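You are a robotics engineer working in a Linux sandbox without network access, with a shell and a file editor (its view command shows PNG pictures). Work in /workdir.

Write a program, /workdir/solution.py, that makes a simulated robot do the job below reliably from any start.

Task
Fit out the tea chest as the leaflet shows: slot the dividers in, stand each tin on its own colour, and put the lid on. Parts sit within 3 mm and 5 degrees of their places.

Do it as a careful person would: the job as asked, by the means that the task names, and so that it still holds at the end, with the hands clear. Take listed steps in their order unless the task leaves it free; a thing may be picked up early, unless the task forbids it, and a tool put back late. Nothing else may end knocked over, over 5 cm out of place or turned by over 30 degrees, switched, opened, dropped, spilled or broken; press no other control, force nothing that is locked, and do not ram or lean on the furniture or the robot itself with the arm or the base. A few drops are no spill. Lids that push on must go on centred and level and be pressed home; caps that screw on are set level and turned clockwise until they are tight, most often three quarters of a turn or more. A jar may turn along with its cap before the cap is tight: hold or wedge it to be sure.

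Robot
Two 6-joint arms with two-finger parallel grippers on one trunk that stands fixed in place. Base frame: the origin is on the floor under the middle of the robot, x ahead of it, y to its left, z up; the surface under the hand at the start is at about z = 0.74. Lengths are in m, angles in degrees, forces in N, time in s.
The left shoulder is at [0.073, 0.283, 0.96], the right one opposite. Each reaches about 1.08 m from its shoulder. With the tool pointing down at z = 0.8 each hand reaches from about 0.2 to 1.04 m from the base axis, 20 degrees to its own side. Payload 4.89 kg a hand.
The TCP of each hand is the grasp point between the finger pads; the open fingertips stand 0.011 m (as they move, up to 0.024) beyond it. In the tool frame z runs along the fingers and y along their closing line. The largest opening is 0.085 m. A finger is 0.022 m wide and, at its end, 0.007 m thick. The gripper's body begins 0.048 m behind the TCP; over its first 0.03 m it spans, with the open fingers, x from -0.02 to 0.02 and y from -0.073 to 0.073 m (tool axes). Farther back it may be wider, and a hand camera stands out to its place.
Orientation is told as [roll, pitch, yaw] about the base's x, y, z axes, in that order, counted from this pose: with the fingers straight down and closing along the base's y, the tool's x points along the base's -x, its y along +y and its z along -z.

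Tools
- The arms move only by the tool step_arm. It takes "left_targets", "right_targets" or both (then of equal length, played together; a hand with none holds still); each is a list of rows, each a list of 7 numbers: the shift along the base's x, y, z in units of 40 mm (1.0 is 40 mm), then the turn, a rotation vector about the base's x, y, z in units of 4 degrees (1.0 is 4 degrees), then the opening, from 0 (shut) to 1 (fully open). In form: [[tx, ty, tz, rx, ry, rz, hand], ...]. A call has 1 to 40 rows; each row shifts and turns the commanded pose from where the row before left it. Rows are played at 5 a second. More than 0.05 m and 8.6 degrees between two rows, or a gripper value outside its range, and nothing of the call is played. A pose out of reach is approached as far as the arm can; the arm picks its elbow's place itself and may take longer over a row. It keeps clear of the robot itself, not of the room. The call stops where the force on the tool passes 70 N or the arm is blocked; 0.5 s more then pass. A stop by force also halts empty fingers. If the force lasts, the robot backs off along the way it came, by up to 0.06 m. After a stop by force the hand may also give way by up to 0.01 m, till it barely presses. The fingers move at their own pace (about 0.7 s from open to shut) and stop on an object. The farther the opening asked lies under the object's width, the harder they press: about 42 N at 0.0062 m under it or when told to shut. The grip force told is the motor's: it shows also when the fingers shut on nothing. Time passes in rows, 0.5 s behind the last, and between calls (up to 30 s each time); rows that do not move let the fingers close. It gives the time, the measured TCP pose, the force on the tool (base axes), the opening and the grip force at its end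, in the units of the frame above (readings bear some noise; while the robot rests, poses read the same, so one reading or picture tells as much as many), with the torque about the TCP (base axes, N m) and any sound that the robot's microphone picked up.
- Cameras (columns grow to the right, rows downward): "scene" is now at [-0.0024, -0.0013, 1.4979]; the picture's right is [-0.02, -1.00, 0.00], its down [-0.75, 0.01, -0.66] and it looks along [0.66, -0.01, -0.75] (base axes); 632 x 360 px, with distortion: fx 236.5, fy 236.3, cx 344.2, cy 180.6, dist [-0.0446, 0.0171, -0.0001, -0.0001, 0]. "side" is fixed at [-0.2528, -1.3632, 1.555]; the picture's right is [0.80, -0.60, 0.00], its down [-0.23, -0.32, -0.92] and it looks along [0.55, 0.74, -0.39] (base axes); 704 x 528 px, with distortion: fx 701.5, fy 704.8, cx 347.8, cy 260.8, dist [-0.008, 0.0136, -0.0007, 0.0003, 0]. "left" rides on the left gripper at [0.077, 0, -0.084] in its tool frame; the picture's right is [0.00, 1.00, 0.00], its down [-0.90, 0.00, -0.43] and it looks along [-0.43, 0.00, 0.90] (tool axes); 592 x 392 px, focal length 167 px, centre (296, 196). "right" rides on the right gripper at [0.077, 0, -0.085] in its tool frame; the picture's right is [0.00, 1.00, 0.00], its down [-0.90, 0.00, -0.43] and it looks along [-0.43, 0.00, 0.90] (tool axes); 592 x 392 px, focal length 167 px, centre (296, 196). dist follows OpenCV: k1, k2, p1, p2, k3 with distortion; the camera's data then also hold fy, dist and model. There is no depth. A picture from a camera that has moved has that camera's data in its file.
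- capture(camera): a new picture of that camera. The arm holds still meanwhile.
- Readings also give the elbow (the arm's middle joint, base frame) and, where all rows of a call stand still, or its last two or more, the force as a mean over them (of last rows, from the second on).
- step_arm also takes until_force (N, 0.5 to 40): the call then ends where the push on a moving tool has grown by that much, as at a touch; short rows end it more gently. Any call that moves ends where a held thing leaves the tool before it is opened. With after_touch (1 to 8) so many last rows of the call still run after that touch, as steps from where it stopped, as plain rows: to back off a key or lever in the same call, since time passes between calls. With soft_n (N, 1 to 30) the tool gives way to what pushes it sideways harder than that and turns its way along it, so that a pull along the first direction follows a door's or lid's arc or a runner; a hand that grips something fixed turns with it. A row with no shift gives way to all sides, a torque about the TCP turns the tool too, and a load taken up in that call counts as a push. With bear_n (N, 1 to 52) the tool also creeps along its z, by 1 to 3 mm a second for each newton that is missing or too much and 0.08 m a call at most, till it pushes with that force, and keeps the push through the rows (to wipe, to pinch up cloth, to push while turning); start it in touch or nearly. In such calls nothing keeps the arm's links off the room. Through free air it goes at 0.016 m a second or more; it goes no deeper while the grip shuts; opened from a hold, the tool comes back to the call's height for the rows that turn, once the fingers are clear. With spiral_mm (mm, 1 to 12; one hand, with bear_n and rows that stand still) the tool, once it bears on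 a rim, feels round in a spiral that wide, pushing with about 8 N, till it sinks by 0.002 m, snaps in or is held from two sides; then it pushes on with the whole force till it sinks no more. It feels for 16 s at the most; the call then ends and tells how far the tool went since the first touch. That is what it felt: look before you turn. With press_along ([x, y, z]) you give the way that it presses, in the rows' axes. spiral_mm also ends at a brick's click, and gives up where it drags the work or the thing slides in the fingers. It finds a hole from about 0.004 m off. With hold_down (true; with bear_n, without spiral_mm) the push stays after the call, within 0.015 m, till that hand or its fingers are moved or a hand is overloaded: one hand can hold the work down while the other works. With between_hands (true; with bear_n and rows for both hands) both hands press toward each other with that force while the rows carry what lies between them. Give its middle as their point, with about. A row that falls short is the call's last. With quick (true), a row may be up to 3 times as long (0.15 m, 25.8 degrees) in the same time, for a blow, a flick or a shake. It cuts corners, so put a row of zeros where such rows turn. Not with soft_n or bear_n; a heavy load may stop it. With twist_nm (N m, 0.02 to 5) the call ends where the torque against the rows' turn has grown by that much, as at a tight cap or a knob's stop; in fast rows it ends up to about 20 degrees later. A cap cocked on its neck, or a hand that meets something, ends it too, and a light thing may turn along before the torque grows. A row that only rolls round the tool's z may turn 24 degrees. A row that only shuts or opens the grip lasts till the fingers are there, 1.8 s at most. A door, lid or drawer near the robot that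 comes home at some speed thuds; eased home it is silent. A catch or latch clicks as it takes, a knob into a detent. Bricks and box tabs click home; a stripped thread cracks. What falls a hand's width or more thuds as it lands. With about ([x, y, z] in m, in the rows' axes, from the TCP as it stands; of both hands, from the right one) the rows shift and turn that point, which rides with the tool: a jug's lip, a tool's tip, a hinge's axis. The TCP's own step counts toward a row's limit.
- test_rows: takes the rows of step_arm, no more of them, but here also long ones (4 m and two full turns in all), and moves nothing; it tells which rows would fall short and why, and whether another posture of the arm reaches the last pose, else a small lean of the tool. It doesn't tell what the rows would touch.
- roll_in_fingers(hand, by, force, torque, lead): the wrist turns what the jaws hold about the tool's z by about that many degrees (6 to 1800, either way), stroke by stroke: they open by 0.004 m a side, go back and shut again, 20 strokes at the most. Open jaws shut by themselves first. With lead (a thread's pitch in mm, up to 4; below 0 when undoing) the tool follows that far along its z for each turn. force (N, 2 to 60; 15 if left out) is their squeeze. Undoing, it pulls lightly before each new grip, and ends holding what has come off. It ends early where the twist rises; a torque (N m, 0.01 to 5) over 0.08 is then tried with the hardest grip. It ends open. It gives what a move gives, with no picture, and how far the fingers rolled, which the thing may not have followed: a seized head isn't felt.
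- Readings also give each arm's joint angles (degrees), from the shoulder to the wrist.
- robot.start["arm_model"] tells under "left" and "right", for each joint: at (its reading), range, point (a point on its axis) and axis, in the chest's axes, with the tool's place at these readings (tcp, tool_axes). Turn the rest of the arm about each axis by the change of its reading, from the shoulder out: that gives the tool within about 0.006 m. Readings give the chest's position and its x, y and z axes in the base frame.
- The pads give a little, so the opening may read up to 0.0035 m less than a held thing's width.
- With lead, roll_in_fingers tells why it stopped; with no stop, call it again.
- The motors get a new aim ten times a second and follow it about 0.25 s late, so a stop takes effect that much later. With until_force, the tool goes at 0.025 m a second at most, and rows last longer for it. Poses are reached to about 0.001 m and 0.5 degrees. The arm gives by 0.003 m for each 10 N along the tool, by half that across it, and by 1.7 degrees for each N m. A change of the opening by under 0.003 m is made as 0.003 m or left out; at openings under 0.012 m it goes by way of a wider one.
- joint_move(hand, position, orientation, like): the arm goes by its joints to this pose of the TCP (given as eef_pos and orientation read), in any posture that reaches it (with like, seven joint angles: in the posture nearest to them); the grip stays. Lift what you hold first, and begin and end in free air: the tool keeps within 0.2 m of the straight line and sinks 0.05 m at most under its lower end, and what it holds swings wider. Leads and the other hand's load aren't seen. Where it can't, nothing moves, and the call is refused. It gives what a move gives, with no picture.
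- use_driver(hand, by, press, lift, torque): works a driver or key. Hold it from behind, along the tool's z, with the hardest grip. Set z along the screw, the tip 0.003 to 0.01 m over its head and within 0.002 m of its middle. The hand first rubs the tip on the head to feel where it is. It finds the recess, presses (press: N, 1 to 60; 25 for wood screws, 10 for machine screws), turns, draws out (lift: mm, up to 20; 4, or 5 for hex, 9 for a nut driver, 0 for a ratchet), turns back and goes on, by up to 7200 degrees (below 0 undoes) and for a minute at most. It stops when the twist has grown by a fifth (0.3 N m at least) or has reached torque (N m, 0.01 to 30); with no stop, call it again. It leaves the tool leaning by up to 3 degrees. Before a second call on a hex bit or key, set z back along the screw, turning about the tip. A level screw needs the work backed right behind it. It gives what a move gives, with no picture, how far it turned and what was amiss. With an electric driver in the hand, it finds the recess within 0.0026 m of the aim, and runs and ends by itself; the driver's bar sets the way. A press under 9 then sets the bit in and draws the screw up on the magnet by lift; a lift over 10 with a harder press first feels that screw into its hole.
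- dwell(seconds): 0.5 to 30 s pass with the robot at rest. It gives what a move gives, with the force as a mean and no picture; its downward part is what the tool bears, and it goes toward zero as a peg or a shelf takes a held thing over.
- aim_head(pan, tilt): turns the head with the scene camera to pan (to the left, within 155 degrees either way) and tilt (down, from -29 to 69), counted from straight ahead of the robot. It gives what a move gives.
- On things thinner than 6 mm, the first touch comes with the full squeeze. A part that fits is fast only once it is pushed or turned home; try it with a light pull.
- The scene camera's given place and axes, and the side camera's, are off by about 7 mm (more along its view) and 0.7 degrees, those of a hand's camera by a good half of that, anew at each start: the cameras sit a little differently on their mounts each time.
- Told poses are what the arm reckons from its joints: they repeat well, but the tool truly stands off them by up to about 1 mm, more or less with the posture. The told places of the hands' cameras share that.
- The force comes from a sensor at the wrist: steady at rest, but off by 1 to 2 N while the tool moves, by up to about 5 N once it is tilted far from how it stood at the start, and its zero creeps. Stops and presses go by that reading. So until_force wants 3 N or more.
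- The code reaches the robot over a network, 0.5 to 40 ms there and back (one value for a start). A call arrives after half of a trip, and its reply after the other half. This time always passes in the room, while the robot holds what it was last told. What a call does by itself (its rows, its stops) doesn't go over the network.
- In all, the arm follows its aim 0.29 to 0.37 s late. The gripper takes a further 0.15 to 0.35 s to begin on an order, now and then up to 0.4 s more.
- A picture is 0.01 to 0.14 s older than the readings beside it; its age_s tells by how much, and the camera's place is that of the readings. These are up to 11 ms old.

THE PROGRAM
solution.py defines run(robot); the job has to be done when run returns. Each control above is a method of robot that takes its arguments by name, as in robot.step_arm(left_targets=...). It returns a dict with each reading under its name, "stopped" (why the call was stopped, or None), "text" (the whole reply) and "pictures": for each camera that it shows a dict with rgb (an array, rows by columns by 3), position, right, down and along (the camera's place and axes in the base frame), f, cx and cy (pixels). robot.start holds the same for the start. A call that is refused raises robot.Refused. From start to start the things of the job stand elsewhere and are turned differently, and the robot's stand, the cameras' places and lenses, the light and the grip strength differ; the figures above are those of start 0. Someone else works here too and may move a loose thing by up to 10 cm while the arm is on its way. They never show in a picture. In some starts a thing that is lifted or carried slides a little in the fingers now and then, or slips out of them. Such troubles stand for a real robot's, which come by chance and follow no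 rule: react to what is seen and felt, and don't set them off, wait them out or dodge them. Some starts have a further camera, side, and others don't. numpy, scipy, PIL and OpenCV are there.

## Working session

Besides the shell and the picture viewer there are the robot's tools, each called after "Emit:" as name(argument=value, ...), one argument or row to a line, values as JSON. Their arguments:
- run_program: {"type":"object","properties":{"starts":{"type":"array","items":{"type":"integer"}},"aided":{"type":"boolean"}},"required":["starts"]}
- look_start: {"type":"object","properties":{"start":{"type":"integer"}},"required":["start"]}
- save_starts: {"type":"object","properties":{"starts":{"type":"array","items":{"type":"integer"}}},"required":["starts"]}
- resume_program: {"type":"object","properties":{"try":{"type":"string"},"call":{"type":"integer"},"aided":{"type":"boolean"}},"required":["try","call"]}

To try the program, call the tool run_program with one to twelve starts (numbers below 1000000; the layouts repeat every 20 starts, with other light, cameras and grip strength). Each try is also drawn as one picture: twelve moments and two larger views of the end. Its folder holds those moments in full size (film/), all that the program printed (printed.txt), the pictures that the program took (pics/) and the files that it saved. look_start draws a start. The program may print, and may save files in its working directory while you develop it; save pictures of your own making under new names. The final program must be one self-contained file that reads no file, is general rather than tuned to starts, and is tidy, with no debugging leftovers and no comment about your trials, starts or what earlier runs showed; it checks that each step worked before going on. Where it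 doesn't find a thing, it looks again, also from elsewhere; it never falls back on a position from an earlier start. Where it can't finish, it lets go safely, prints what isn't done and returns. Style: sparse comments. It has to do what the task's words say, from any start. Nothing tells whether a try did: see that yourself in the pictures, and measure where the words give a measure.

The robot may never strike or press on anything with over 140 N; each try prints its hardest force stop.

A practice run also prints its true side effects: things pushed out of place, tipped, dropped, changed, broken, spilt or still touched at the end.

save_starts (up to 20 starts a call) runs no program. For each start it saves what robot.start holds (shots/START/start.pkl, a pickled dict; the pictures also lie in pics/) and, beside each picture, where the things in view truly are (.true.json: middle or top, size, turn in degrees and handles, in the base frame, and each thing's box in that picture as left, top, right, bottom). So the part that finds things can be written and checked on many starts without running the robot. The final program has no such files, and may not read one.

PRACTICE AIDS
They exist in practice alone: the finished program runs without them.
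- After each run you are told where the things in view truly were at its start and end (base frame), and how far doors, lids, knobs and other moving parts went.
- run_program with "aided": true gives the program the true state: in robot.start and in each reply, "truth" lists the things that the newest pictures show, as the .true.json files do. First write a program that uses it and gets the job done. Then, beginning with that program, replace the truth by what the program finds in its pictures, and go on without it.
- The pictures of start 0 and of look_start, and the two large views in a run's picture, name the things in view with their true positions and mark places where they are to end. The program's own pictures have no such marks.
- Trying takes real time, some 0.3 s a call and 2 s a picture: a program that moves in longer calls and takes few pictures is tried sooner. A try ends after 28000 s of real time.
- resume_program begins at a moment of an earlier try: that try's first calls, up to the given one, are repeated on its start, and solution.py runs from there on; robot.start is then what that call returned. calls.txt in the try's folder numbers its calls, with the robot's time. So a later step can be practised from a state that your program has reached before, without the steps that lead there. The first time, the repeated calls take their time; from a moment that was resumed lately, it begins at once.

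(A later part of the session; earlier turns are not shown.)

```bash
cd /workdir && sed -n 305,580p src/h_job.py
```

```text
            log("in hand", ~arm.pose * seen, held, clearness)
            if clearness > 0.06:
                held = ~arm.pose * seen
            arm.move(self.divider_at(slot, held, 0.0015, depth + 0.005, -3), stride=0.012)
            way = ((0.0015, depth - 0.005, -3), (0.0015, depth - 0.005, -1), (-0.0005, depth - 0.0052, -0.7),
                   (-0.002, depth - 0.0055, -0.5), (0, depth - 0.008), (0, depth - 0.018), (0, -0.005))
            arm.feel(*(self.divider_at(slot, held, *stop) for stop in way), force=12, stride=0.0015)
            if self.ease_home(self.divider_at(slot, held)):
                arm.set_opening(0.014)
                arm.move(arm.aim.but(z=self.table + 0.11), rest=0)
                return
            log("NOTE divider not home")
            arm.move(arm.aim.but(z=self.table + DIVIDER_CARRY - held.z), stride=0.005)
        raise Setback(f"the {kind} divider doesn't go into its slots")

    def slot_is_filled(self, slot):
        tag("divider check", slot[0])
        for turn in (45, -45):
            view = self.look_from(self.chest.but(yaw=wrap(self.chest.yaw, 90) + turn) * Pose(-0.09, 0, 0.19))
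            home = slot_pose(self.chest, slot)
            pose, support = fit_pose([view], divider_model(slot[0], True), home, ("y", "yaw"), (3, 2))
            log("slot", slot, ~home * pose, support)
            if support > 0.5 and agree(pose, home, 0.0025, 2):
                return True
        return False

    def fit_divider(self, slot):
        """After a setback, a divider that may have fallen is looked for first."""
        kind = slot[0]
        self.work_with(self.right)
        try:
            held = (self.stray and self.take_stray(kind)) or self.take_divider(kind, self.find_divider(kind))
            if held is None:
                raise Setback(f"the {kind} divider isn't where it was seen")
            self.insert_divider(slot, held)
            self.stray = self.arm.pose
            if not self.slot_is_filled(slot):
                raise Setback(f"the {kind} divider doesn't show in its slots")
        except Slip:
            hand = self.arm.pose
            self.stray = hand if self.over_chest(hand) else Pose(*(hand.place + self.arm.taken_at.place) / 2)
            raise
        except Setback:
            self.stray = self.stray or self.chest.but(y=self.chest.y - 0.13)
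            raise
        self.slots.append(slot)
        self.stray = None

    # ------------------------------------------------------------ a divider that has fallen

    def solids(self):
        chest = walls(self.chest, CHEST_HALF, 0.014, RIM) + chest_boxes(self.chest, self.slots, self.teas)
        return chest + self.lid_boxes() + self.standing

    def floor_box(self):
        return box(Pose(z=self.table - 0.1), 2, 2, 0.1)

    def leaflet_box(self, thing):
        foot = Pose(max(thing.x + 0.045, self.chest.x + LEAFLET_GAP), 0, self.table, pitch=20)
        return box(foot * Pose(0.5), 0.5, 2, 2)

    def measure_upright(self, kind):
        """The pose of a divider that has dropped onto the chest and stayed on edge, or None."""
        tag("upright", kind)
        self.arm.asked_opening = MAX_OPENING
        near = Pose(self.stray.x, self.stray.y, self.table, wrap(self.stray.yaw, 180))
        views = [self.look_from(near * Pose(-0.05, y, 0.21)) for y in (0.1, 0, -0.1)]
        upright, support = fit_upright(views, kind, near, self.solids())
        log("NOTE upright", upright, support)
        return upright.but(roll=0) if support > 0.45 else None

    def measure_lying(self, kind):
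        """The pose, with y toward its top, of a divider that has come to rest near where one strayed, or None."""
        tag("lying", kind)
        self.arm.asked_opening = MAX_OPENING
        near = Pose(self.stray.x, min(self.stray.y, 0.12), self.table)
        views = [self.look_from(Pose(near.x + dx, near.y + dy, near.z + 0.24, yaw))
                 for dx, dy, yaw in ((0, 0.09, -90), (-0.06, -0.09, 0), (-0.07, 0.02, 0), (0, -0.06, 90))]
        lying, score = fit_lying(views, kind, near, self.solids())
        lying, notches = best_of([find_notches(views, kind, lying * Pose(yaw=turn), self.solids()) for turn in (0, 180)])
        log("NOTE lying", lying, score, notches)
        if score < 0.15 + 0.15 * abs(lying.axes[2, 2]) or notches < (0.2 if self.over_chest(lying) else 0.08):
            return None
        self.stray = lying
        return lying if kind == "long" else lying * Pose(yaw=180)

    def plan_pinch(self, lying):
        """The hand's pose that takes a lying divider by its edges toward one end, or None if there is no room."""
        plans, boxes = [], self.solids() + [self.leaflet_box(lying)]
        for side, along, turn in itertools.product((-1, 1), np.arange(0.052, 0.08, 0.006), (0, 180)):
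            hand = lying * Pose(side * along, 0, tip_depth(PINCH_OPENING) - 0.001, turn)
            hand, points = hand.but(yaw=wrap(hand.yaw)), hand.world(hand_points(PINCH_OPENING))
            gap = clearance(points, boxes)
            gap = gap if clearance(points, [self.floor_box()]) > -0.003 else 0
            if abs(hand.yaw) <= MAX_YAW and gap > 0.001 and self.arm.reaches(hand * Pose(z=0.045)):
                plans.append((hand, min(gap, 0.02) - along / 10 - hand.x / 100 - abs(hand.yaw) / 1e5))
        return best_of(plans)[0] if plans else None

    def pinch(self, hand):
        """Tells whether the fingers got down beside the divider's edges; if so, it is in the hand."""
        arm = self.arm
        arm.asked_opening = PINCH_OPENING
        arm.travel(hand * Pose(z=0.045), self.table + 0.13)
        if arm.feel(hand * Pose(z=-0.005), force=4, stride=0.003):
            high = (~hand * arm.pose).z
            log("NOTE pinch touch", high)
            if high > 0.002:
                arm.move(hand * Pose(z=0.06), stride=0.015, rest=0)
                return False
            arm.move(hand * Pose(z=high + 0.0003), rest=0)
        if not arm.grip(DIVIDER_HEIGHT - 0.001, 0.004):
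            raise Setback("the fingers missed the lying divider")
        return True

    def drag(self, lying):
        """Slides a divider with the fingertips: aside if it lies above the tray's rim, or else out toward the robot."""
        arm, level = self.arm, Pose(*lying.place, wrap(lying.yaw, 180))
        aside = [level * Pose(y=y) for y in (0.018, -0.018) if lying.z > self.table + 0.013]
        aside = [goal for goal in aside if self.plan_pinch(lying.but(x=goal.x, y=goal.y))]
        out = level * Pose(-np.clip(level.x - 0.38, 0.02, 0.12)) if abs(level.yaw) < 60 else level.but(x=level.x - 0.03)
        goal = aside[0] if aside else out
        log("NOTE drag", level, goal)
        hand = level.but(yaw=wrap(level.yaw + 90, 180)).raised(DIVIDER_THICKNESS / 2 + tip_depth(0.03))
        arm.asked_opening = 0.03
        arm.travel(hand.raised(0.045), self.table + 0.13)
        if arm.feel(hand.raised(-0.008), force=5, stride=0.003):
            arm.move(arm.aim.raised(-0.002), rest=0)
            arm.feel(arm.aim.but(x=goal.x, y=goal.y), force=12)
        arm.move(arm.aim.raised(0.05), stride=0.015, rest=0)
        self.stray = goal

    def hand_over(self, held):
        """The left hand takes the divider from the right, by its faces and from its top; returns its pose there."""
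        giver, taker = self.right, self.left
        lying = Pose(0.42, self.chest.y - 0.04, self.table + 0.11, yaw=-20, roll=45)
        hand, grasp = lying * ~held, lying * Pose(roll=-90) * Pose(z=DIVIDER_HEIGHT / 2 + 0.004)
        hand = hand.but(yaw=wrap(hand.yaw - 70) + 70)
        giver.move(giver.aim.raised(0.02), stride=0.007, rest=0)
        giver.travel(hand, self.table + 0.13)
        taker.asked_opening = 0.03
        taker.travel(grasp * Pose(z=0.06), self.table + 0.16)
        if taker.feel(grasp, force=6) or not taker.grip(DIVIDER_THICKNESS, 0.003):
            taker.move(grasp * Pose(z=0.06), stride=0.015, rest=0)
            self.park(taker)
            raise Setback("the left hand didn't get hold of the divider")
        giver.set_opening(0.05)
        giver.move(hand * Pose(z=0.06), stride=0.015, rest=0)
        self.work_with(taker)
        taker.taken_at = Pose(0.38, lying.y, self.table + DIVIDER_HEIGHT + 0.004)
        self.stray = taker.taken_at
        return Pose(z=-DIVIDER_HEIGHT - 0.004)

    def take_upright(self, kind, lying):
        """Takes a stray divider that is on edge, unless it stands on the tray as the others do."""
        if self.over_chest(self.stray):
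            divider = self.measure_upright(kind)
            self.arm.asked_opening = 0.014
            return divider and self.grip_divider(kind, divider)
        if lying is None or lying.z < self.table + 0.041:
            return None
        return self.take_divider(kind, Pose(*lying.place, wrap(lying.yaw, 180)).raised(-DIVIDER_HEIGHT / 2))

    def take_stray(self, kind):
        """Takes a divider that lies, leans or stands on top of something; returns its pose in the hand, or None."""
        for _ in range(5):
            lying = self.measure_lying(kind)
            if lying is None or abs(lying.axes[2, 2]) < 0.5:
                return self.take_upright(kind, lying)
            hand = self.plan_pinch(lying)
            log("NOTE pinch", hand)
            if hand and self.pinch(hand):
                return self.hand_over((~hand * lying).but(z=(~self.arm.pose * lying).z))
            self.drag(lying)
        raise Setback(f"there is no room for the fingers beside the {kind} divider")

    # ------------------------------------------------------------ tins

    def note_tins(self, view, near, half):
        for tin in search_discs(view, near.but(z=self.table + 0.003), half):
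            if tin.y > self.chest.y - 0.15 and outside(tin.place, [self.chest_box()]):
                tea, tin, match = identify(view, tin, self.names)
                if tea not in self.teas and match > (0.65 if tea in self.tins else 0.45):
                    self.tins[tea] = tin

    def survey_tins(self, tea):
        """Looks about till the tin shows upright; returns the views."""
        tag("tin survey")
        self.arm.asked_opening, views = MAX_OPENING, []
        for x, y, height in ((0.58, 0.26, 0.36), (0.68, 0.26, 0.3), (0.55, 0, 0.36), (0.42, 0.2, 0.32)):
            eye = Pose(x, self.chest.y + y, self.table + height)
            views.append(self.look_from(eye))
            self.note_tins(views[-1], eye.but(x=x + 0.05), 0.3)
            if tea in self.tins:
                break
        return views

    def see_tin(self, view, tea, near, half):
        for tin in search_discs(view, near, half) + [near]:
            if tea in teas_like(top_colour(view, tin)):
                tin, support = fit_pose([view], tin_model, tin, ("x", "y"), (3, 2, 2))
                read, tin, match = identify(view, tin, self.names)
                log("tin", tea, read, tin, support, match)
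                if read == tea and support > 0.5 and match > 0.75:
                    return tin
        return None

    def look_at_tin(self, tea, tin):
        """The tin's pose and a view from straight above it, if it stands near this pose."""
        tag("tin first", tea)
        self.arm.asked_opening = TIN_OPENING
        for _ in range(3):
            if tin is None:
                break
            view, near = self.look_from(tin.but(yaw=-90).raised(0.205)), tin
            self.note_tins(view, near, 0.13)
            tin = self.see_tin(view, tea, near, 0.11)
            if tin and tin.apart(near) < 0.015:
                self.tins[tea] = tin
                return tin, view
        return None

    def find_tin(self, tea):
        """Looks where the tin was seen last, then all about, then for its paint alone, in case it has fallen."""
        found = self.look_at_tin(tea, self.tins.get(tea))
        if found:
            return found
        last = self.tins.pop(tea, Pose(self.chest.x, self.chest.y + 0.25))
        views = self.survey_tins(tea)
        found = self.look_at_tin(tea, self.tins.get(tea))
        if found:
            return found
        blot = search_paint(views, tea, self.chest, last.but(z=self.table + TIN_RADIUS))
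        log("NOTE blot", blot)
        if blot:
            found = self.look_at_tin(tea, blot.but(z=self.table)) or self.look_at_tin(tea, self.raise_tin(tea, blot))
        if found:
            return found
        raise Setback(f"the {tea} tin isn't to be seen standing")

    def tins_beside(self, tin):
        return [other for tea, other in self.tins.items() if tea not in self.teas and 0.038 < other.apart(tin) < 0.2]

    def plan_grip(self, tea, tin):
        """The hand's pose at the tin and its turn on the way to the cell, with room for the fingers and the forearm."""
        cell = cell_pose(self.chest, tea)
        placed = [cell_pose(self.chest, other) for other in self.teas]
        others = placed + self.tins_beside(tin)
        best, best_cost = None, np.inf
        for pitch in (0, 6, -6, 12, -12, 18, -18, 25, -25):
            for yaw in range(-MAX_YAW, MAX_YAW + 1, 5):
                grasp = Pose(tin.x, tin.y, tin.z + TIN_HEIGHT + 0.005 + 0.00015 * abs(pitch), yaw, pitch)
                cost = abs(pitch) * 3 + abs(yaw) / 4 + 5e4 * max(0.005 - finger_room(grasp, TIN_OPENING, others), 0)
                if not self.may_go(grasp):
                    continue
                for left_over in (0, 20, -20, 45, -45, 90, -90):
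                    if cost + 10 * abs(left_over) >= best_cost:
                        break
                    release = cell.but(yaw=wrap(yaw + cell.yaw - tin.yaw + left_over), pitch=pitch)
                    total = cost + 10 * abs(left_over) + abs(release.yaw) / 4
                    total += 2e5 * max(0.003 - finger_room(release, CELL_OPENING, placed), 0)
                    if abs(release.yaw) <= MAX_YAW and total < best_cost:
                        best, best_cost = (grasp, release.yaw - yaw), total
        if best is None:
            raise Trouble(f"the {tea} tin stands too near the wall")
        log("grip", *best, best_cost)
        return best

    def grip_tin(self, tea, grasp):
        self.arm.move(grasp.raised(0.026), rest=1)
        if self.arm.feel(grasp, force=6):
            raise Setback(f"the fingers met something beside the {tea} tin")
        if not self.arm.grip(2 * TIN_RADIUS - 0.001, 0.004):
            raise Setback(f"the fingers missed the {tea} tin")

    def release_tin(self, tea, release):
        """Lowers the held tin to the floor of its cell and lets go; returns the hand's pose there."""
```

```bash
cd /workdir && cat src/a_base.py src/b_pictures.py
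```

```text
"""Fits out the tea chest in the leaflet's order: long dividers, short dividers, tins row by row, lid.

Lengths are in metres and angles in degrees. A thing's pose is that of the middle of its foot.
"""
import itertools
import warnings

import cv2
import numpy as np
from scipy.optimize import differential_evolution, least_squares
from scipy.spatial.transform import Rotation

warnings.filterwarnings("ignore", "Gimbal lock")

TABLE_Z = 0.74
TRAY_FLOOR = 0.004
WALL_RANGE = (0.41, 0.89)

CHEST_HALF = (0.105, 0.099)
LINER_HALF = (0.091, 0.085)
LIP_HALF = (0.0995, 0.0935)
FLOOR, SHOULDER, RIM = 0.008, 0.034, 0.0426
CELL_PITCH = np.array([0.062, 0.058])
PATCH_PITCH = np.array([0.06186, 0.05783])
PATCH_HALF = (0.0254, 0.0237)

DIVIDER_LENGTH = {"long": 0.189, "short": 0.177}
DIVIDER_HEIGHT, DIVIDER_THICKNESS = 0.032, 0.004
# Kind, middle and direction of each divider in the chest's frame.
SLOTS = [("long", 0, 0.029, 0), ("long", 0, -0.029, 0), ("short", 0.031, 0, 90), ("short", -0.031, 0, 90)]

TIN_RADIUS, TIN_HEIGHT = 0.022, 0.056
# Column, row and colour of each tea's patch, in the order of the leaflet.
TEAS = {
    "camomile": (1, 1, (140, 110, 22)),
    "ginger": (0, 1, (150, 70, 14)),
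    "rooibos": (-1, 1, (112, 28, 18)),
    "assam": (1, 0, (36, 62, 104)),
    "sencha": (0, 0, (30, 88, 78)),
    "mint": (-1, 0, (46, 82, 28)),
    "oolong": (1, -1, (30, 28, 26)),
    "rose": (0, -1, (138, 82, 86)),
    "berry": (-1, -1, (56, 28, 60)),
}

LID_HALF = (0.105, 0.099)
LID_WALL, LID_HEIGHT, KNOB_TOP = 0.005, 0.039, 0.064

CREAM = np.array([150.0, 122.0, 88.0])
WOOD = np.array([132.0, 92.0, 57.0])
DIVIDER_COLOUR = {"long": np.array([56.0, 40.0, 32.0]), "short": np.array([150.0, 122.0, 92.0])}

UP = np.array([0.0, 0.0, 1.0])
ALL_AXES = ("x", "y", "z", "yaw", "pitch", "roll")


class Trouble(Exception):
    """Something that keeps the job from going on."""


# ---------------------------------------------------------------- geometry

def wrap(angle, period=360):
    return (angle + period / 2) % period - period / 2


def best_of(scored):
    return max(scored, key=lambda item: item[-1])


class Pose:
    """A place and an attitude. The yaw isn't wrapped, so that it tells how far a wrist is wound."""

    def __init__(self, x=0.0, y=0.0, z=0.0, yaw=0.0, pitch=0.0, roll=0.0):
        self.values = np.array([x, y, z, yaw, pitch, roll], float)
        self.x, self.y, self.z, self.yaw, self.pitch, self.roll = self.values
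        self.place = self.values[:3]
        self.axes = Rotation.from_euler("ZYX", self.values[3:], degrees=True).as_matrix()

    @staticmethod
    def of(place, axes, near_yaw):
        yaw, pitch, roll = Rotation.from_matrix(axes).as_euler("ZYX", degrees=True)
        return Pose(*place, near_yaw + wrap(yaw - near_yaw), pitch, roll)

    def __mul__(self, other):
        return Pose.of(self.world(other.place), self.axes @ other.axes, self.yaw + other.yaw)

    def __invert__(self):
        return Pose.of(self.local(np.zeros(3)), self.axes.T, -self.yaw)

    def world(self, points):
        return np.asarray(points, float) @ self.axes.T + self.place

    def local(self, points):
        return (np.asarray(points, float) - self.place) @ self.axes

    def but(self, **changes):
        return Pose(**{**dict(zip(ALL_AXES, self.values)), **changes})

    def raised(self, height):
        return self.but(z=self.z + height)

    def apart(self, other):
        return float(np.hypot(self.x - other.x, self.y - other.y))


def cell_pose(chest, tea):
    return chest * Pose(*(CELL_PITCH * TEAS[tea][:2]), FLOOR)


def slot_pose(chest, slot):
    _, x, y, yaw = slot
    return chest * Pose(x, y, FLOOR, yaw)


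def box(pose, half_x, half_y, height):
    return pose, np.array([-half_x, -half_y, 0]), np.array([half_x, half_y, height])


def corners(solid):
    pose, low, high = solid
    return pose.world(list(itertools.product(*zip(low, high))))


def walls(pose, half, thickness, height):
    return [box(pose * Pose(yaw=yaw) * Pose(half[axis] - thickness / 2), thickness / 2, half[1 - axis], height)
            for axis, yaw in ((0, 0), (1, 90), (0, 180), (1, 270))]


def lid_walls(pose):
    return walls(pose, LID_HALF, LID_WALL, LID_HEIGHT)


def divider_box(pose, kind):
    return box(pose, DIVIDER_LENGTH[kind] / 2 + 0.001, DIVIDER_THICKNESS, DIVIDER_HEIGHT + 0.001)


def tin_boxes(pose):
    return [box(pose * Pose(yaw=yaw), TIN_RADIUS + 0.001, 0.01, TIN_HEIGHT + 0.001) for yaw in (0, 45, 90, 135)]


def unblocked(eye, points, boxes):
    clear = np.ones(len(points), bool)
    for pose, low, high in boxes:
        start = pose.local(eye)
        ray = pose.local(points) - start
        ray[np.abs(ray) < 1e-9] = 1e-9
        a, b = (low - start) / ray, (high - start) / ray
        enter, leave = np.minimum(a, b).max(1), np.maximum(a, b).min(1)
        clear &= (enter > leave) | (enter > 0.985) | (leave < 0)
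    return clear


def clearance(points, boxes):
    """The least gap between the points and the boxes, below zero if one lies within."""
    return min(np.maximum(low - pose.local(points), pose.local(points) - high).max(-1).min()
               for pose, low, high in boxes)


def outside(points, boxes, margin=0.0):
    clear = np.ones(points.shape[:-1], bool)
    for pose, _, high in boxes:
        clear &= (np.abs(pose.local(points))[..., :2] > high[:2] + margin).any(-1)
    return clear


# ---------------------------------------------------------------- pictures

class View:
    """A picture with its camera. mount corrects the told place: a shift and a turn in the camera's axes."""

    def __init__(self, picture, mount=(0,) * 6, gain=1.0, opening=None):
        self.picture, self.opening = picture, opening
        self.rgb = picture["rgb"].astype(np.float32) * np.float32(gain)
        self.smooth = cv2.GaussianBlur(self.rgb, (0, 0), 0.7)
        u, _, v = np.linalg.svd(np.array([picture[axis] for axis in ("right", "down", "along")], float))
        self.told_axes = u @ v
        self.remount(mount)

    def remount(self, mount):
        self.eye = np.asarray(self.picture["position"], float) + np.asarray(mount[:3]) @ self.told_axes
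        self.axes = Rotation.from_rotvec(mount[3:], degrees=True).as_matrix() @ self.told_axes

    def project(self, points):
        picture = self.picture
        seen = (np.asarray(points, float) - self.eye) @ self.axes.T
        xy = seen[..., :2] / np.maximum(seen[..., 2:], 1e-4)
        if picture.get("dist") is not None:
            r2 = np.minimum((xy ** 2).sum(-1, keepdims=True), 3)
            xy = xy * (1 + picture["dist"][0] * r2 + picture["dist"][1] * r2 ** 2)
        return xy * [picture["f"], picture.get("fy", picture["f"])] + [picture["cx"] - 0.5, picture["cy"] - 0.5]

    def shows(self, pixels):
        """Which pixels lie in the picture and beside the camera's own gripper."""
        height, width = self.rgb.shape[:2]
        u, v = pixels[..., 0], pixels[..., 1]
        inside = (u > 4) & (u < width - 5) & (v > 4) & (v < height - 5)
        if self.opening is None:
            return inside
        f = self.picture["f"]
        x, y = np.abs(u - self.picture["cx"]) / f, (v - self.picture["cy"]) / f
        past_tips = y < 0.04 + 0.8 * self.opening + 0.55 * np.maximum(x - 0.52, 0)
        between = (x < self.opening * 3.9 - 0.035) & (y < 0.7)
        return inside & (past_tips | between)

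    def sees(self, points, boxes=()):
        return self.shows(self.project(points)) & unblocked(self.eye, points, boxes)

    def sample(self, pixels, sharp=False):
        grid = np.clip(pixels, -9, 9999).astype(np.float32).reshape(len(pixels), -1, 2)
        image = self.rgb if sharp else self.smooth
        colours = cv2.remap(image, grid[..., 0], grid[..., 1], cv2.INTER_LINEAR, borderMode=cv2.BORDER_REPLICATE)
        return colours.reshape(*pixels.shape[:-1], 3)

    def colour(self, points, boxes=()):
        seen = self.sees(points, boxes)
        return np.median(self.sample(self.project(points[seen])), 0) if seen.sum() >= 3 else None

    def plan(self, middle, half, step):
        """The level plane around a pose as a map, x along the columns and y along the rows.

        Returns its points, their colours and which of them the picture shows.
        """
        axis = np.arange(-round(half / step), round(half / step) + 1) * step
        x, y = np.meshgrid(middle.x + axis, middle.y + axis)
        points = np.stack([x, y, np.full_like(x, middle.z)], -1)
        pixels = self.project(points)
        return points, self.sample(pixels, sharp=True), self.shows(pixels)


def tint(rgb, light=0.3):
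    """Colour features that depend little on shade."""
    logs = np.log(np.asarray(rgb, np.float32) + 8)
    return np.stack([logs[..., 0] - logs[..., 1], logs[..., 2] - logs[..., 1], light * logs.mean(-1)], -1)


def likeness(rgb, colour, spread, light=0.3):
    return np.exp(-((tint(rgb, light) - tint(colour, light)) ** 2).sum(-1) / (2 * spread ** 2))


# ---------------------------------------------------------------- edge fitting
# An edge model is an array of rows: point, tangent, outward direction, colour step outward (zeros: any step).

WIDE_REACHES = (16, 10, 6, 4, 2.5, 2.5)


def edge_line(start, end, outward, contrast=(0, 0, 0), count=9):
    start, end = np.array(start, float), np.array(end, float)
    tangent = (end - start) / np.linalg.norm(end - start)
    step = np.array(contrast, float) / max(np.linalg.norm(contrast), 1e-9)
    return np.hstack([np.linspace(start, end, count), np.tile(np.r_[tangent, outward, step], (count, 1))])


def edge_rectangle(middle, half, contrast=(0, 0, 0), count=9, part=0.8):
    sides = []
    for outward in np.array([[1.0, 0, 0], [0, 1, 0], [-1, 0, 0], [0, -1, 0]]):
        centre = middle + outward * [*half, 0]
        along = np.cross(UP, outward) * [*half, 0] * part
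        sides.append(edge_line(centre - along, centre + along, outward, contrast, count))
    return np.vstack(sides)


def circle(count):
    angles = np.arange(count) * 2 * np.pi / count
    return np.c_[np.cos(angles), np.sin(angles), np.zeros(count)]


def edge_circle(radius, height, count=72):
    outward = circle(count)
    return np.hstack([radius * outward + height * UP, np.cross(UP, outward), outward, 0 * outward])


class Sighting:
    """Where a picture shows the edges of a model, looked for within reach pixels of the given pose."""

    def __init__(self, view, edges, pose, reach, boxes=()):
        edges = edges[view.sees(pose.world(edges[:, :3]), boxes)]
        points = pose.world(edges[:, :3])
        pixels = view.project(points)
        self.view, self.expected = view, len(edges)
        self.edges, self.pixels, self.normals = edges, pixels, pixels
        if not self.expected:
            return
        along, outward = (view.project(points + 1e-4 * edges[:, k:k + 3] @ pose.axes.T) - pixels for k in (3, 6))
        along /= np.linalg.norm(along, axis=1, keepdims=True) + 1e-12
        normals = along[:, ::-1] * [1, -1]
        normals *= np.sign((normals * outward).sum(1, keepdims=True))
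        offsets = np.arange(-reach - 0.75, reach + 0.76, 0.25)
        line = pixels[:, None] + offsets[:, None] * normals[:, None]
        profile = sum(view.sample(line + shift * along[:, None]) for shift in (-1, 0, 1)) / 3
        slope, offsets = profile[:, 6:] - profile[:, :-6], offsets[3:-3]
        signed = (slope * edges[:, None, 9:]).sum(-1)
        strength = np.where(edges[:, 9:].any(1)[:, None], signed, np.linalg.norm(slope, axis=-1))
        peaks = np.zeros_like(strength)
        middle = strength[:, 1:-1]
        peaks[:, 1:-1] = middle * (middle >= strength[:, :-2]) * (middle >= strength[:, 2:])
        best = (peaks * (1 - 0.5 * (offsets / reach) ** 2)).argmax(1)
        top = peaks[np.arange(len(best)), best]
        weight = np.clip(strength - 0.7 * top[:, None], 0, None) * (np.abs(offsets - offsets[best, None]) < 1.6)
        shift = (weight * offsets).sum(1) / (weight.sum(1) + 1e-9)
        found = top > 3
        self.edges, self.normals = edges[found], normals[found]
        self.pixels = (pixels + shift[:, None] * normals)[found]

    def misses(self, pose):
        return ((self.view.project(pose.world(self.edges[:, :3])) - self.pixels) * self.normals).sum(1)

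    def support(self, pose):
        return (np.abs(self.misses(pose)) < 0.8).sum() / max(self.expected, 1)


def fit_pose(views, model, pose, free=("x", "y", "yaw"), reaches=(6, 4, 2.5, 2.5)):
    """Fits the free parts of a pose, in its own axes. model(pose) gives edges and the boxes that may hide them.

    Returns the pose and the share of its visible edges that the pictures bear out.
    """
    unit = np.array([0.001 if name in ("x", "y", "z") else 0.5 for name in free])

    def shifted(change):
        return pose * Pose(**dict(zip(free, change * unit)))

    def misses(change):
        trial = shifted(change)
        return np.concatenate([sighting.misses(trial) for sighting in sightings] + [0.02 * change])

    for reach in reaches:
        edges, boxes = model(pose)
        sightings = [Sighting(view, edges, pose, reach, boxes) for view in views]
        if sum(len(sighting.edges) for sighting in sightings) < 10:
            return pose, 0.0
        pose = shifted(least_squares(misses, np.zeros(len(free)), loss="cauchy", f_scale=reach / 6).x)
    return pose, min(sighting.support(pose) for sighting in sightings)
```

```bash
cd /workdir && cat src/c_chest.py src/d_wood.py src/e_tins.py
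```

```text
# ---------------------------------------------------------------- the chest

def chest_boxes(chest, slots=(), teas=()):
    boxes = walls(chest, np.subtract(LIP_HALF, 0.001), 0.008, RIM)
    boxes += [divider_box(slot_pose(chest, slot), slot[0]) for slot in slots]
    return boxes + [part for tea in teas for part in tin_boxes(cell_pose(chest, tea))]


def chest_model(slots=(), teas=(), others=()):
    """The chest with these slots and cells filled; others are further boxes in the way."""
    parts = [edge_rectangle(np.r_[PATCH_PITCH * (column, row), FLOOR], PATCH_HALF, CREAM - colour, 7)
             for tea, (column, row, colour) in TEAS.items() if tea not in teas]
    if slots:
        parts.append(edge_rectangle(UP * RIM, LINER_HALF, count=36, part=0.93))
        parts.append(edge_rectangle(UP * SHOULDER, CHEST_HALF, count=24, part=0.93))
    edges = np.vstack(parts)
    return lambda pose: (edges, chest_boxes(pose, slots, teas) + list(others))


def chest_probes(teas):
    probes = []
    for tea, (column, row, colour) in TEAS.items():
        z, spread = (FLOOR + TIN_HEIGHT, 0.011) if tea in teas else (FLOOR, 0.014)
        probes += [(*(CELL_PITCH * (column, row) + (dx, dy)), z, *tint(colour))
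                   for dx in (-spread, spread) for dy in (-spread, spread)]
    rim = edge_rectangle(UP * RIM, np.add(LINER_HALF, 0.005), count=5)
    return np.array(probes + [(*point, *tint(WOOD)) for point in rim[:, :3]])


def correlation(seen, expected, weight):
    """Normalised correlation over the first axis, each colour feature about its own mean."""
    count = weight.sum(0) + 1e-6
    seen, expected = (weight * (a - (weight * a).sum(0) / count) for a in (seen, expected))
    energy = ((seen ** 2).sum((0, -1)) + 0.3) * ((expected ** 2).sum((0, -1)) + 0.3)
    return (seen * expected).sum((0, -1)) / np.sqrt(energy)


def search_chest(view, near, half, teas=(), yaws=np.arange(-180, 180, 10), step=0.006):
    probes, margin = chest_probes(teas), int(0.15 / step)
    maps = {}
    for z in set(probes[:, 2]):
        points, rgb, valid = view.plan(near.raised(z), half + margin * step, step)
        maps[z] = tint(cv2.blur(rgb, (3, 3))), valid[..., None].astype(np.float32)
    size = len(points) - 2 * margin
    best, best_score = near, -1
    for yaw in yaws:
        offsets = np.round(Pose(yaw=yaw).world(probes[:, :3]) / step).astype(int) + margin
        seen, weight = (np.array([maps[z][k][row:row + size, column:column + size]
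                                  for z, (column, row, _) in zip(probes[:, 2], offsets)]) for k in (0, 1))
        score = correlation(seen, probes[:, None, None, 3:].astype(np.float32), weight)
        score *= np.minimum(weight.mean((0, -1)) / 0.6, 1)
        row, column = np.unravel_index(score.argmax(), score.shape)
        if score[row, column] > best_score:
            best, best_score = Pose(*points[row + margin, column + margin, :2], near.z, yaw), score[row, column]
    if step > 0.003:
        return search_chest(view, best, 0.012, teas, best.yaw + np.arange(-10, 11, 2), 0.002)
    return best, float(best_score)


def calibrate(views, chests):
    model, state = chest_model(), np.r_[np.zeros(6), chests[-1].values[:4]]
    unit = np.array([0.001] * 3 + [0.2] * 3 + [0.001] * 3 + [0.5])

    def misses(change):
        trial = state + change * unit
        for view in views:
            view.remount(trial[:6])
        return np.concatenate([sighting.misses(Pose(*trial[6:])) for sighting in sightings])

    for _ in range(3):
        sightings = [Sighting(view, model(chest)[0], chest, 2.5, chest_boxes(chest))
                     for view, chest in zip(views, chests)]
        state = state + unit * least_squares(misses, np.zeros(10), loss="cauchy", f_scale=0.5).x
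        misses(np.zeros(10))
        chests = [Pose(*state[6:])] * len(views)
    return state[:6], chests[0], min(sighting.support(chests[0]) for sighting in sightings)


def white_balance(views, chest):
    lines = chest.world(edge_rectangle(UP * FLOOR, CELL_PITCH / 2, count=15, part=2)[:, :3])
    colours = [view.colour(lines, chest_boxes(chest)) for view in views]
    return CREAM / np.median([colour for colour in colours if colour is not None], 0)


# ---------------------------------------------------------------- dividers, lid and wall

def ridges(rgb, colour, step, width, light):
    """How much each place of a map looks like a strip of wood of this colour, under this width."""
    rgb = cv2.GaussianBlur(rgb, (0, 0), 0.001 / step)
    warmth = np.maximum(rgb[..., 0] - 0.8 * rgb[..., 2], 0)
    disc = cv2.getStructuringElement(cv2.MORPH_ELLIPSE, (int(width / step) | 1,) * 2)
    above = cv2.morphologyEx(warmth, cv2.MORPH_TOPHAT, disc)
    crest = np.clip(4 * warmth / (cv2.dilate(warmth, disc) + 1) - 2.4, 0, 1)
    return np.minimum(above / (warmth + 16) / 0.25, 1) * crest * likeness(rgb, colour, 0.25, light)


def sweep(feature, points, lines, yaws, step, allowed):
    """The best pose on a map for a figure of weighted lines (start, end, weight), and its score."""
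    radius = int(0.16 / step)
    dots = np.vstack([np.c_[np.linspace(start, end, 150), np.full(150, weight / 150)] for start, end, weight in lines])
    best, best_score = None, -np.inf
    for yaw in yaws:
        kernel = np.zeros((2 * radius + 1,) * 2, np.float32)
        columns, rows = np.round(dots[:, :2] @ Pose(yaw=yaw).axes[:2, :2].T / step).astype(int).T + radius
        np.add.at(kernel, (rows, columns), dots[:, 2])
        score = cv2.filter2D(feature.astype(np.float32), -1, kernel, borderType=cv2.BORDER_CONSTANT) * allowed
        at = np.unravel_index(score.argmax(), score.shape)
        if score[at] > best_score:
            best, best_score = Pose(*points[at], yaw), float(score[at])
    return best, best_score


def search_divider(view, kind, near, half, avoid=(), yaws=np.arange(-90, 90, 1.5), step=0.0015):
    points, rgb, valid = view.plan(near.raised(DIVIDER_HEIGHT), half + 0.1, step)
    clear = outside(points, avoid, 0.004)
    end = DIVIDER_LENGTH[kind] / 2
    lines = [((-end, 0), (end, 0), 1)]
    lines += [((side * (end + 0.002), 0), (side * (end + 0.009), 0), -0.15) for side in (-1, 1)]
    allowed = clear & (np.abs(points - near.place)[..., :2] < half).all(-1)
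    strips = np.where(valid, ridges(rgb, DIVIDER_COLOUR[kind], step, 0.018, 0.5), 0.3) * clear
    pose, score = sweep(strips, points, lines, yaws, step, allowed)
    return pose.raised(-DIVIDER_HEIGHT), score


def kind_of(view, divider):
    """The long dividers are of dark wood and the short ones of light wood."""
    colour = view.colour(divider.world(np.linspace((-0.08, 0, DIVIDER_HEIGHT), (0.08, 0, DIVIDER_HEIGHT), 60)))
    return None if colour is None else "long" if colour[1] < 62 else "short"


def divider_model(kind, anywhere=False):
    """The flanks of a divider's top edge, before the black tray or before anything."""
    end, side, top = DIVIDER_LENGTH[kind] / 2 - 0.008, DIVIDER_THICKNESS / 2, DIVIDER_HEIGHT
    fall = (0, 0, 0) if anywhere else (-1, -0.4, 0.2) if kind == "long" else (-1, -1, -1)
    edges = np.vstack([edge_line((-end, sign * side, top), (end, sign * side, top), (0, sign, 0), fall, 50)
                       for sign in (-1, 1)])
    return lambda pose: (edges[np.abs(np.abs(edges[:, 0]) - 0.031) > 0.006], ())


def find_end(view, kind, pose, reach=0.02, step=0.00025):
    """The divider's pose, shifted along itself to where its near end shows, and how clearly it does."""
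    along = np.arange(-reach - 0.01, reach + 0.01, step) - DIVIDER_LENGTH[kind] / 2
    x, y = np.meshgrid(along, [-0.004, -0.0008, 0, 0.0008, 0.004])
    pixels = view.project(pose.world(np.dstack([x, y, 0 * x + DIVIDER_HEIGHT])))
    colours = tint(view.sample(pixels) + 6, 0.5)
    strip = colours[1:4].mean(0)
    relief = np.tanh(np.minimum(*(np.linalg.norm(strip - colours[k], axis=1) for k in (0, 4))) / 0.15)
    wide, fine = int(0.01 / step), int(0.0015 / step)
    jumps = np.zeros(len(along))
    for k in range(fine, len(along) - fine):
        jumps[k] = np.tanh(np.linalg.norm(strip[k:k + fine].mean(0) - strip[k - fine:k].mean(0)) / 0.4)
    best, best_score = 0, -1.0
    for k in np.flatnonzero(view.shows(pixels[2, wide - 2 * fine:-wide - 2 * fine])) + wide:
        rise = relief[k:k + wide].mean() - relief[k - 2 * fine:k].mean()
        score = max(jumps[k] - jumps[k + 2 * fine:k + 2 * wide].max(), 0) * rise
        if score > best_score:
            best, best_score = along[k] - step / 2 + DIVIDER_LENGTH[kind] / 2, float(score)
    return pose * Pose(best), best_score


def search_lid(view, near, half, avoid=(), step=0.002):
    points, rgb, valid = view.plan(near.raised(LID_HEIGHT), half + 0.13, step)
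    clear = outside(points, avoid)
    x, y = np.subtract(LID_HALF, LID_WALL / 2)
    frame = [(x, y), (-x, y), (-x, -y), (x, -y)]
    lines = [(frame[k - 1], frame[k], 0.25) for k in range(4)]
    strips = ridges(rgb, WOOD, step, 0.012, 0.3) * valid * clear
    pose, score = sweep(strips, points, lines, np.arange(-180, 0, 1.5), step, clear)
    return pose.raised(-LID_HEIGHT), score


def lid_model(pose):
    inner = edge_rectangle(UP * LID_HEIGHT, np.subtract(LID_HALF, LID_WALL), (1, 0.3, -0.3), 30, 0.92)
    outer = edge_rectangle(UP * LID_HEIGHT, LID_HALF, (-0.8, 0.3, 0.5), 30, 0.92)
    return np.vstack([inner, outer]), [box(pose, 0.013, 0.013, KNOB_TOP)]


def measure_lid(views, guesses):
    """The lid's pose that the views bear out best, tilted only if it clearly is, and how well they do."""
    fits = []
    for guess in guesses:
        level = fit_pose(views, lid_model, guess, ALL_AXES[:4], WIDE_REACHES)
        tilted, support = fit_pose(views, lid_model, level[0], ALL_AXES, WIDE_REACHES)
        fits += [level, (tilted, support - 0.07)]
    return best_of(fits)


def search_wall(view, table, step=0.003):
    """Where on the left the green table ends at the wall, and how clearly it does."""
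    points, rgb, valid = view.plan(Pose(0.65, np.mean(WALL_RANGE), table), np.ptp(WALL_RANGE) / 2, step)
    redness = cv2.GaussianBlur(tint(rgb)[..., 0], (0, 0), 1)
    rise = (np.clip(redness[6:] - redness[:-6], -0.1, 0.25) * valid[3:-3]).mean(1)
    row = np.convolve(rise, np.ones(5), "same").argmax()
    return points[row + 3, 0, 1], float(rise[row])


# ---------------------------------------------------------------- the tins

TOP_RADIUS, TOP_EDGE = 0.0217, 0.055
GREY = np.array([1.14, 1.0, 0.86])
# The hue of each tin's top, and how far shade and glare may shift it.
HUES = {"camomile": (49, 18), "ginger": (27, 18), "rooibos": (8, 18), "assam": (219, 25),
        "sencha": (183, 30), "mint": (114, 45), "rose": (335, 70), "berry": (277, 50)}
NAME_SCALES = (0.77, 0.805)


def search_discs(view, near, half, step=0.00125):
    """The places of tins whose tops show round, on the level of a pose and around it, the clearest first."""
    points, rgb, valid = view.plan(near.raised(TIN_HEIGHT), half + TOP_RADIUS, step)
    dy, dx = np.gradient(np.log(cv2.GaussianBlur(rgb, (0, 0), 1) + 20), axis=(0, 1))
    slope = ((dx + 1j * dy) ** 2).sum(-1) * valid / ((dx ** 2 + dy ** 2).sum(-1) + 0.03 ** 2)
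    radius = TOP_RADIUS / step
    axis = np.arange(-round(radius) - 2, round(radius) + 3)
    offset = axis + 1j * axis[:, None]
    ring = np.exp(-0.5 * ((np.abs(offset) - radius) / 0.6) ** 2 + 2j * np.angle(offset))
    ring /= np.abs(ring).sum()
    score = sum(cv2.filter2D(part(slope).astype(np.float32), -1, part(ring).astype(np.float32),
                             borderType=cv2.BORDER_CONSTANT) for part in (np.real, np.imag))
    peaks = (score > 0.45) & (score >= cv2.dilate(score, (np.abs(offset) < 1.8 * radius).astype(np.uint8)))
    return [Pose(x, y, near.z) for x, y, _ in points[peaks][np.argsort(-score[peaks])]]


def teas_like(colour):
    """The teas whose tins may show this colour, each with how far it is off."""
    if colour is None:
        return {}
    hue, saturation, value = cv2.cvtColor(np.float32([[colour / GREY]]), cv2.COLOR_RGB2HSV)[0, 0]
    misses = {tea: abs(wrap(hue - usual)) / spread for tea, (usual, spread) in HUES.items() if saturation * value > 8}
    return {tea: miss for tea, miss in {**misses, "oolong": saturation * value / 28}.items() if miss < 1}


def top_colour(view, tin):
    return view.colour(tin.world(np.vstack([radius * circle(36) for radius in (0.015, 0.018)]) + UP * TIN_HEIGHT))


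def tin_model(_):
    return edge_circle(TOP_RADIUS, TOP_EDGE), ()


def name_points(pose, scale=1.0, margin=0):
    x, y = np.meshgrid(np.arange(-45 - margin, 46 + margin), np.arange(-15 - margin, 16 + margin))
    return pose.world(np.dstack([x, y, 0 * x]) * 0.0005 * scale)


def lettering(view, points):
    grey = np.log(view.sample(view.project(points)).mean(-1) + 20)
    return grey - cv2.GaussianBlur(grey, (0, 0), 5)


def read_patches(views, chest):
    """The name printed on each patch, as a template for the same name on its tin."""
    names = {}
    for tea, (column, row, _) in TEAS.items():
        points = name_points(chest * Pose(*(PATCH_PITCH * (column, row)), FLOOR))
        shares = [view.sees(points[::5, ::5].reshape(-1, 3), chest_boxes(chest)).mean() for view in views]
        names[tea] = np.mean([lettering(view, points) for view, share in zip(views, shares) if share == max(shares)], 0)
    return names


def read_name(view, tin, name):
    """The tin's pose, turned as the name on its top runs, and how well that name matches."""
    def match(yaw, scale, detail=lambda image: image):
        seen = lettering(view, name_points(tin.but(yaw=yaw) * Pose(z=TIN_HEIGHT), scale, 4))
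        return float(cv2.matchTemplate(detail(seen), detail(name), cv2.TM_CCOEFF_NORMED).max())

    rough = max(range(0, 360, 5), key=lambda yaw: match(yaw, NAME_SCALES[1]))
    trials = [(rough + flip + change, scale) for flip in (0, 180) for change in range(-5, 6) for scale in NAME_SCALES]
    yaw, scale = max(trials, key=lambda trial: match(*trial) + match(*trial, lambda image: np.diff(image, axis=1)))
    return tin.but(yaw=wrap(yaw)), match(yaw, scale)


def identify(view, tin, names):
    """The tea that a tin's colour and name tell, the tin's pose with the name's turn, and how well the name matches."""
    misses = teas_like(top_colour(view, tin))
    readings = [(tea, *read_name(view, tin, names[tea])) for tea in misses]
    return max(readings, key=lambda reading: reading[2] - 0.25 * misses[reading[0]], default=(None, tin, 0.0))
```

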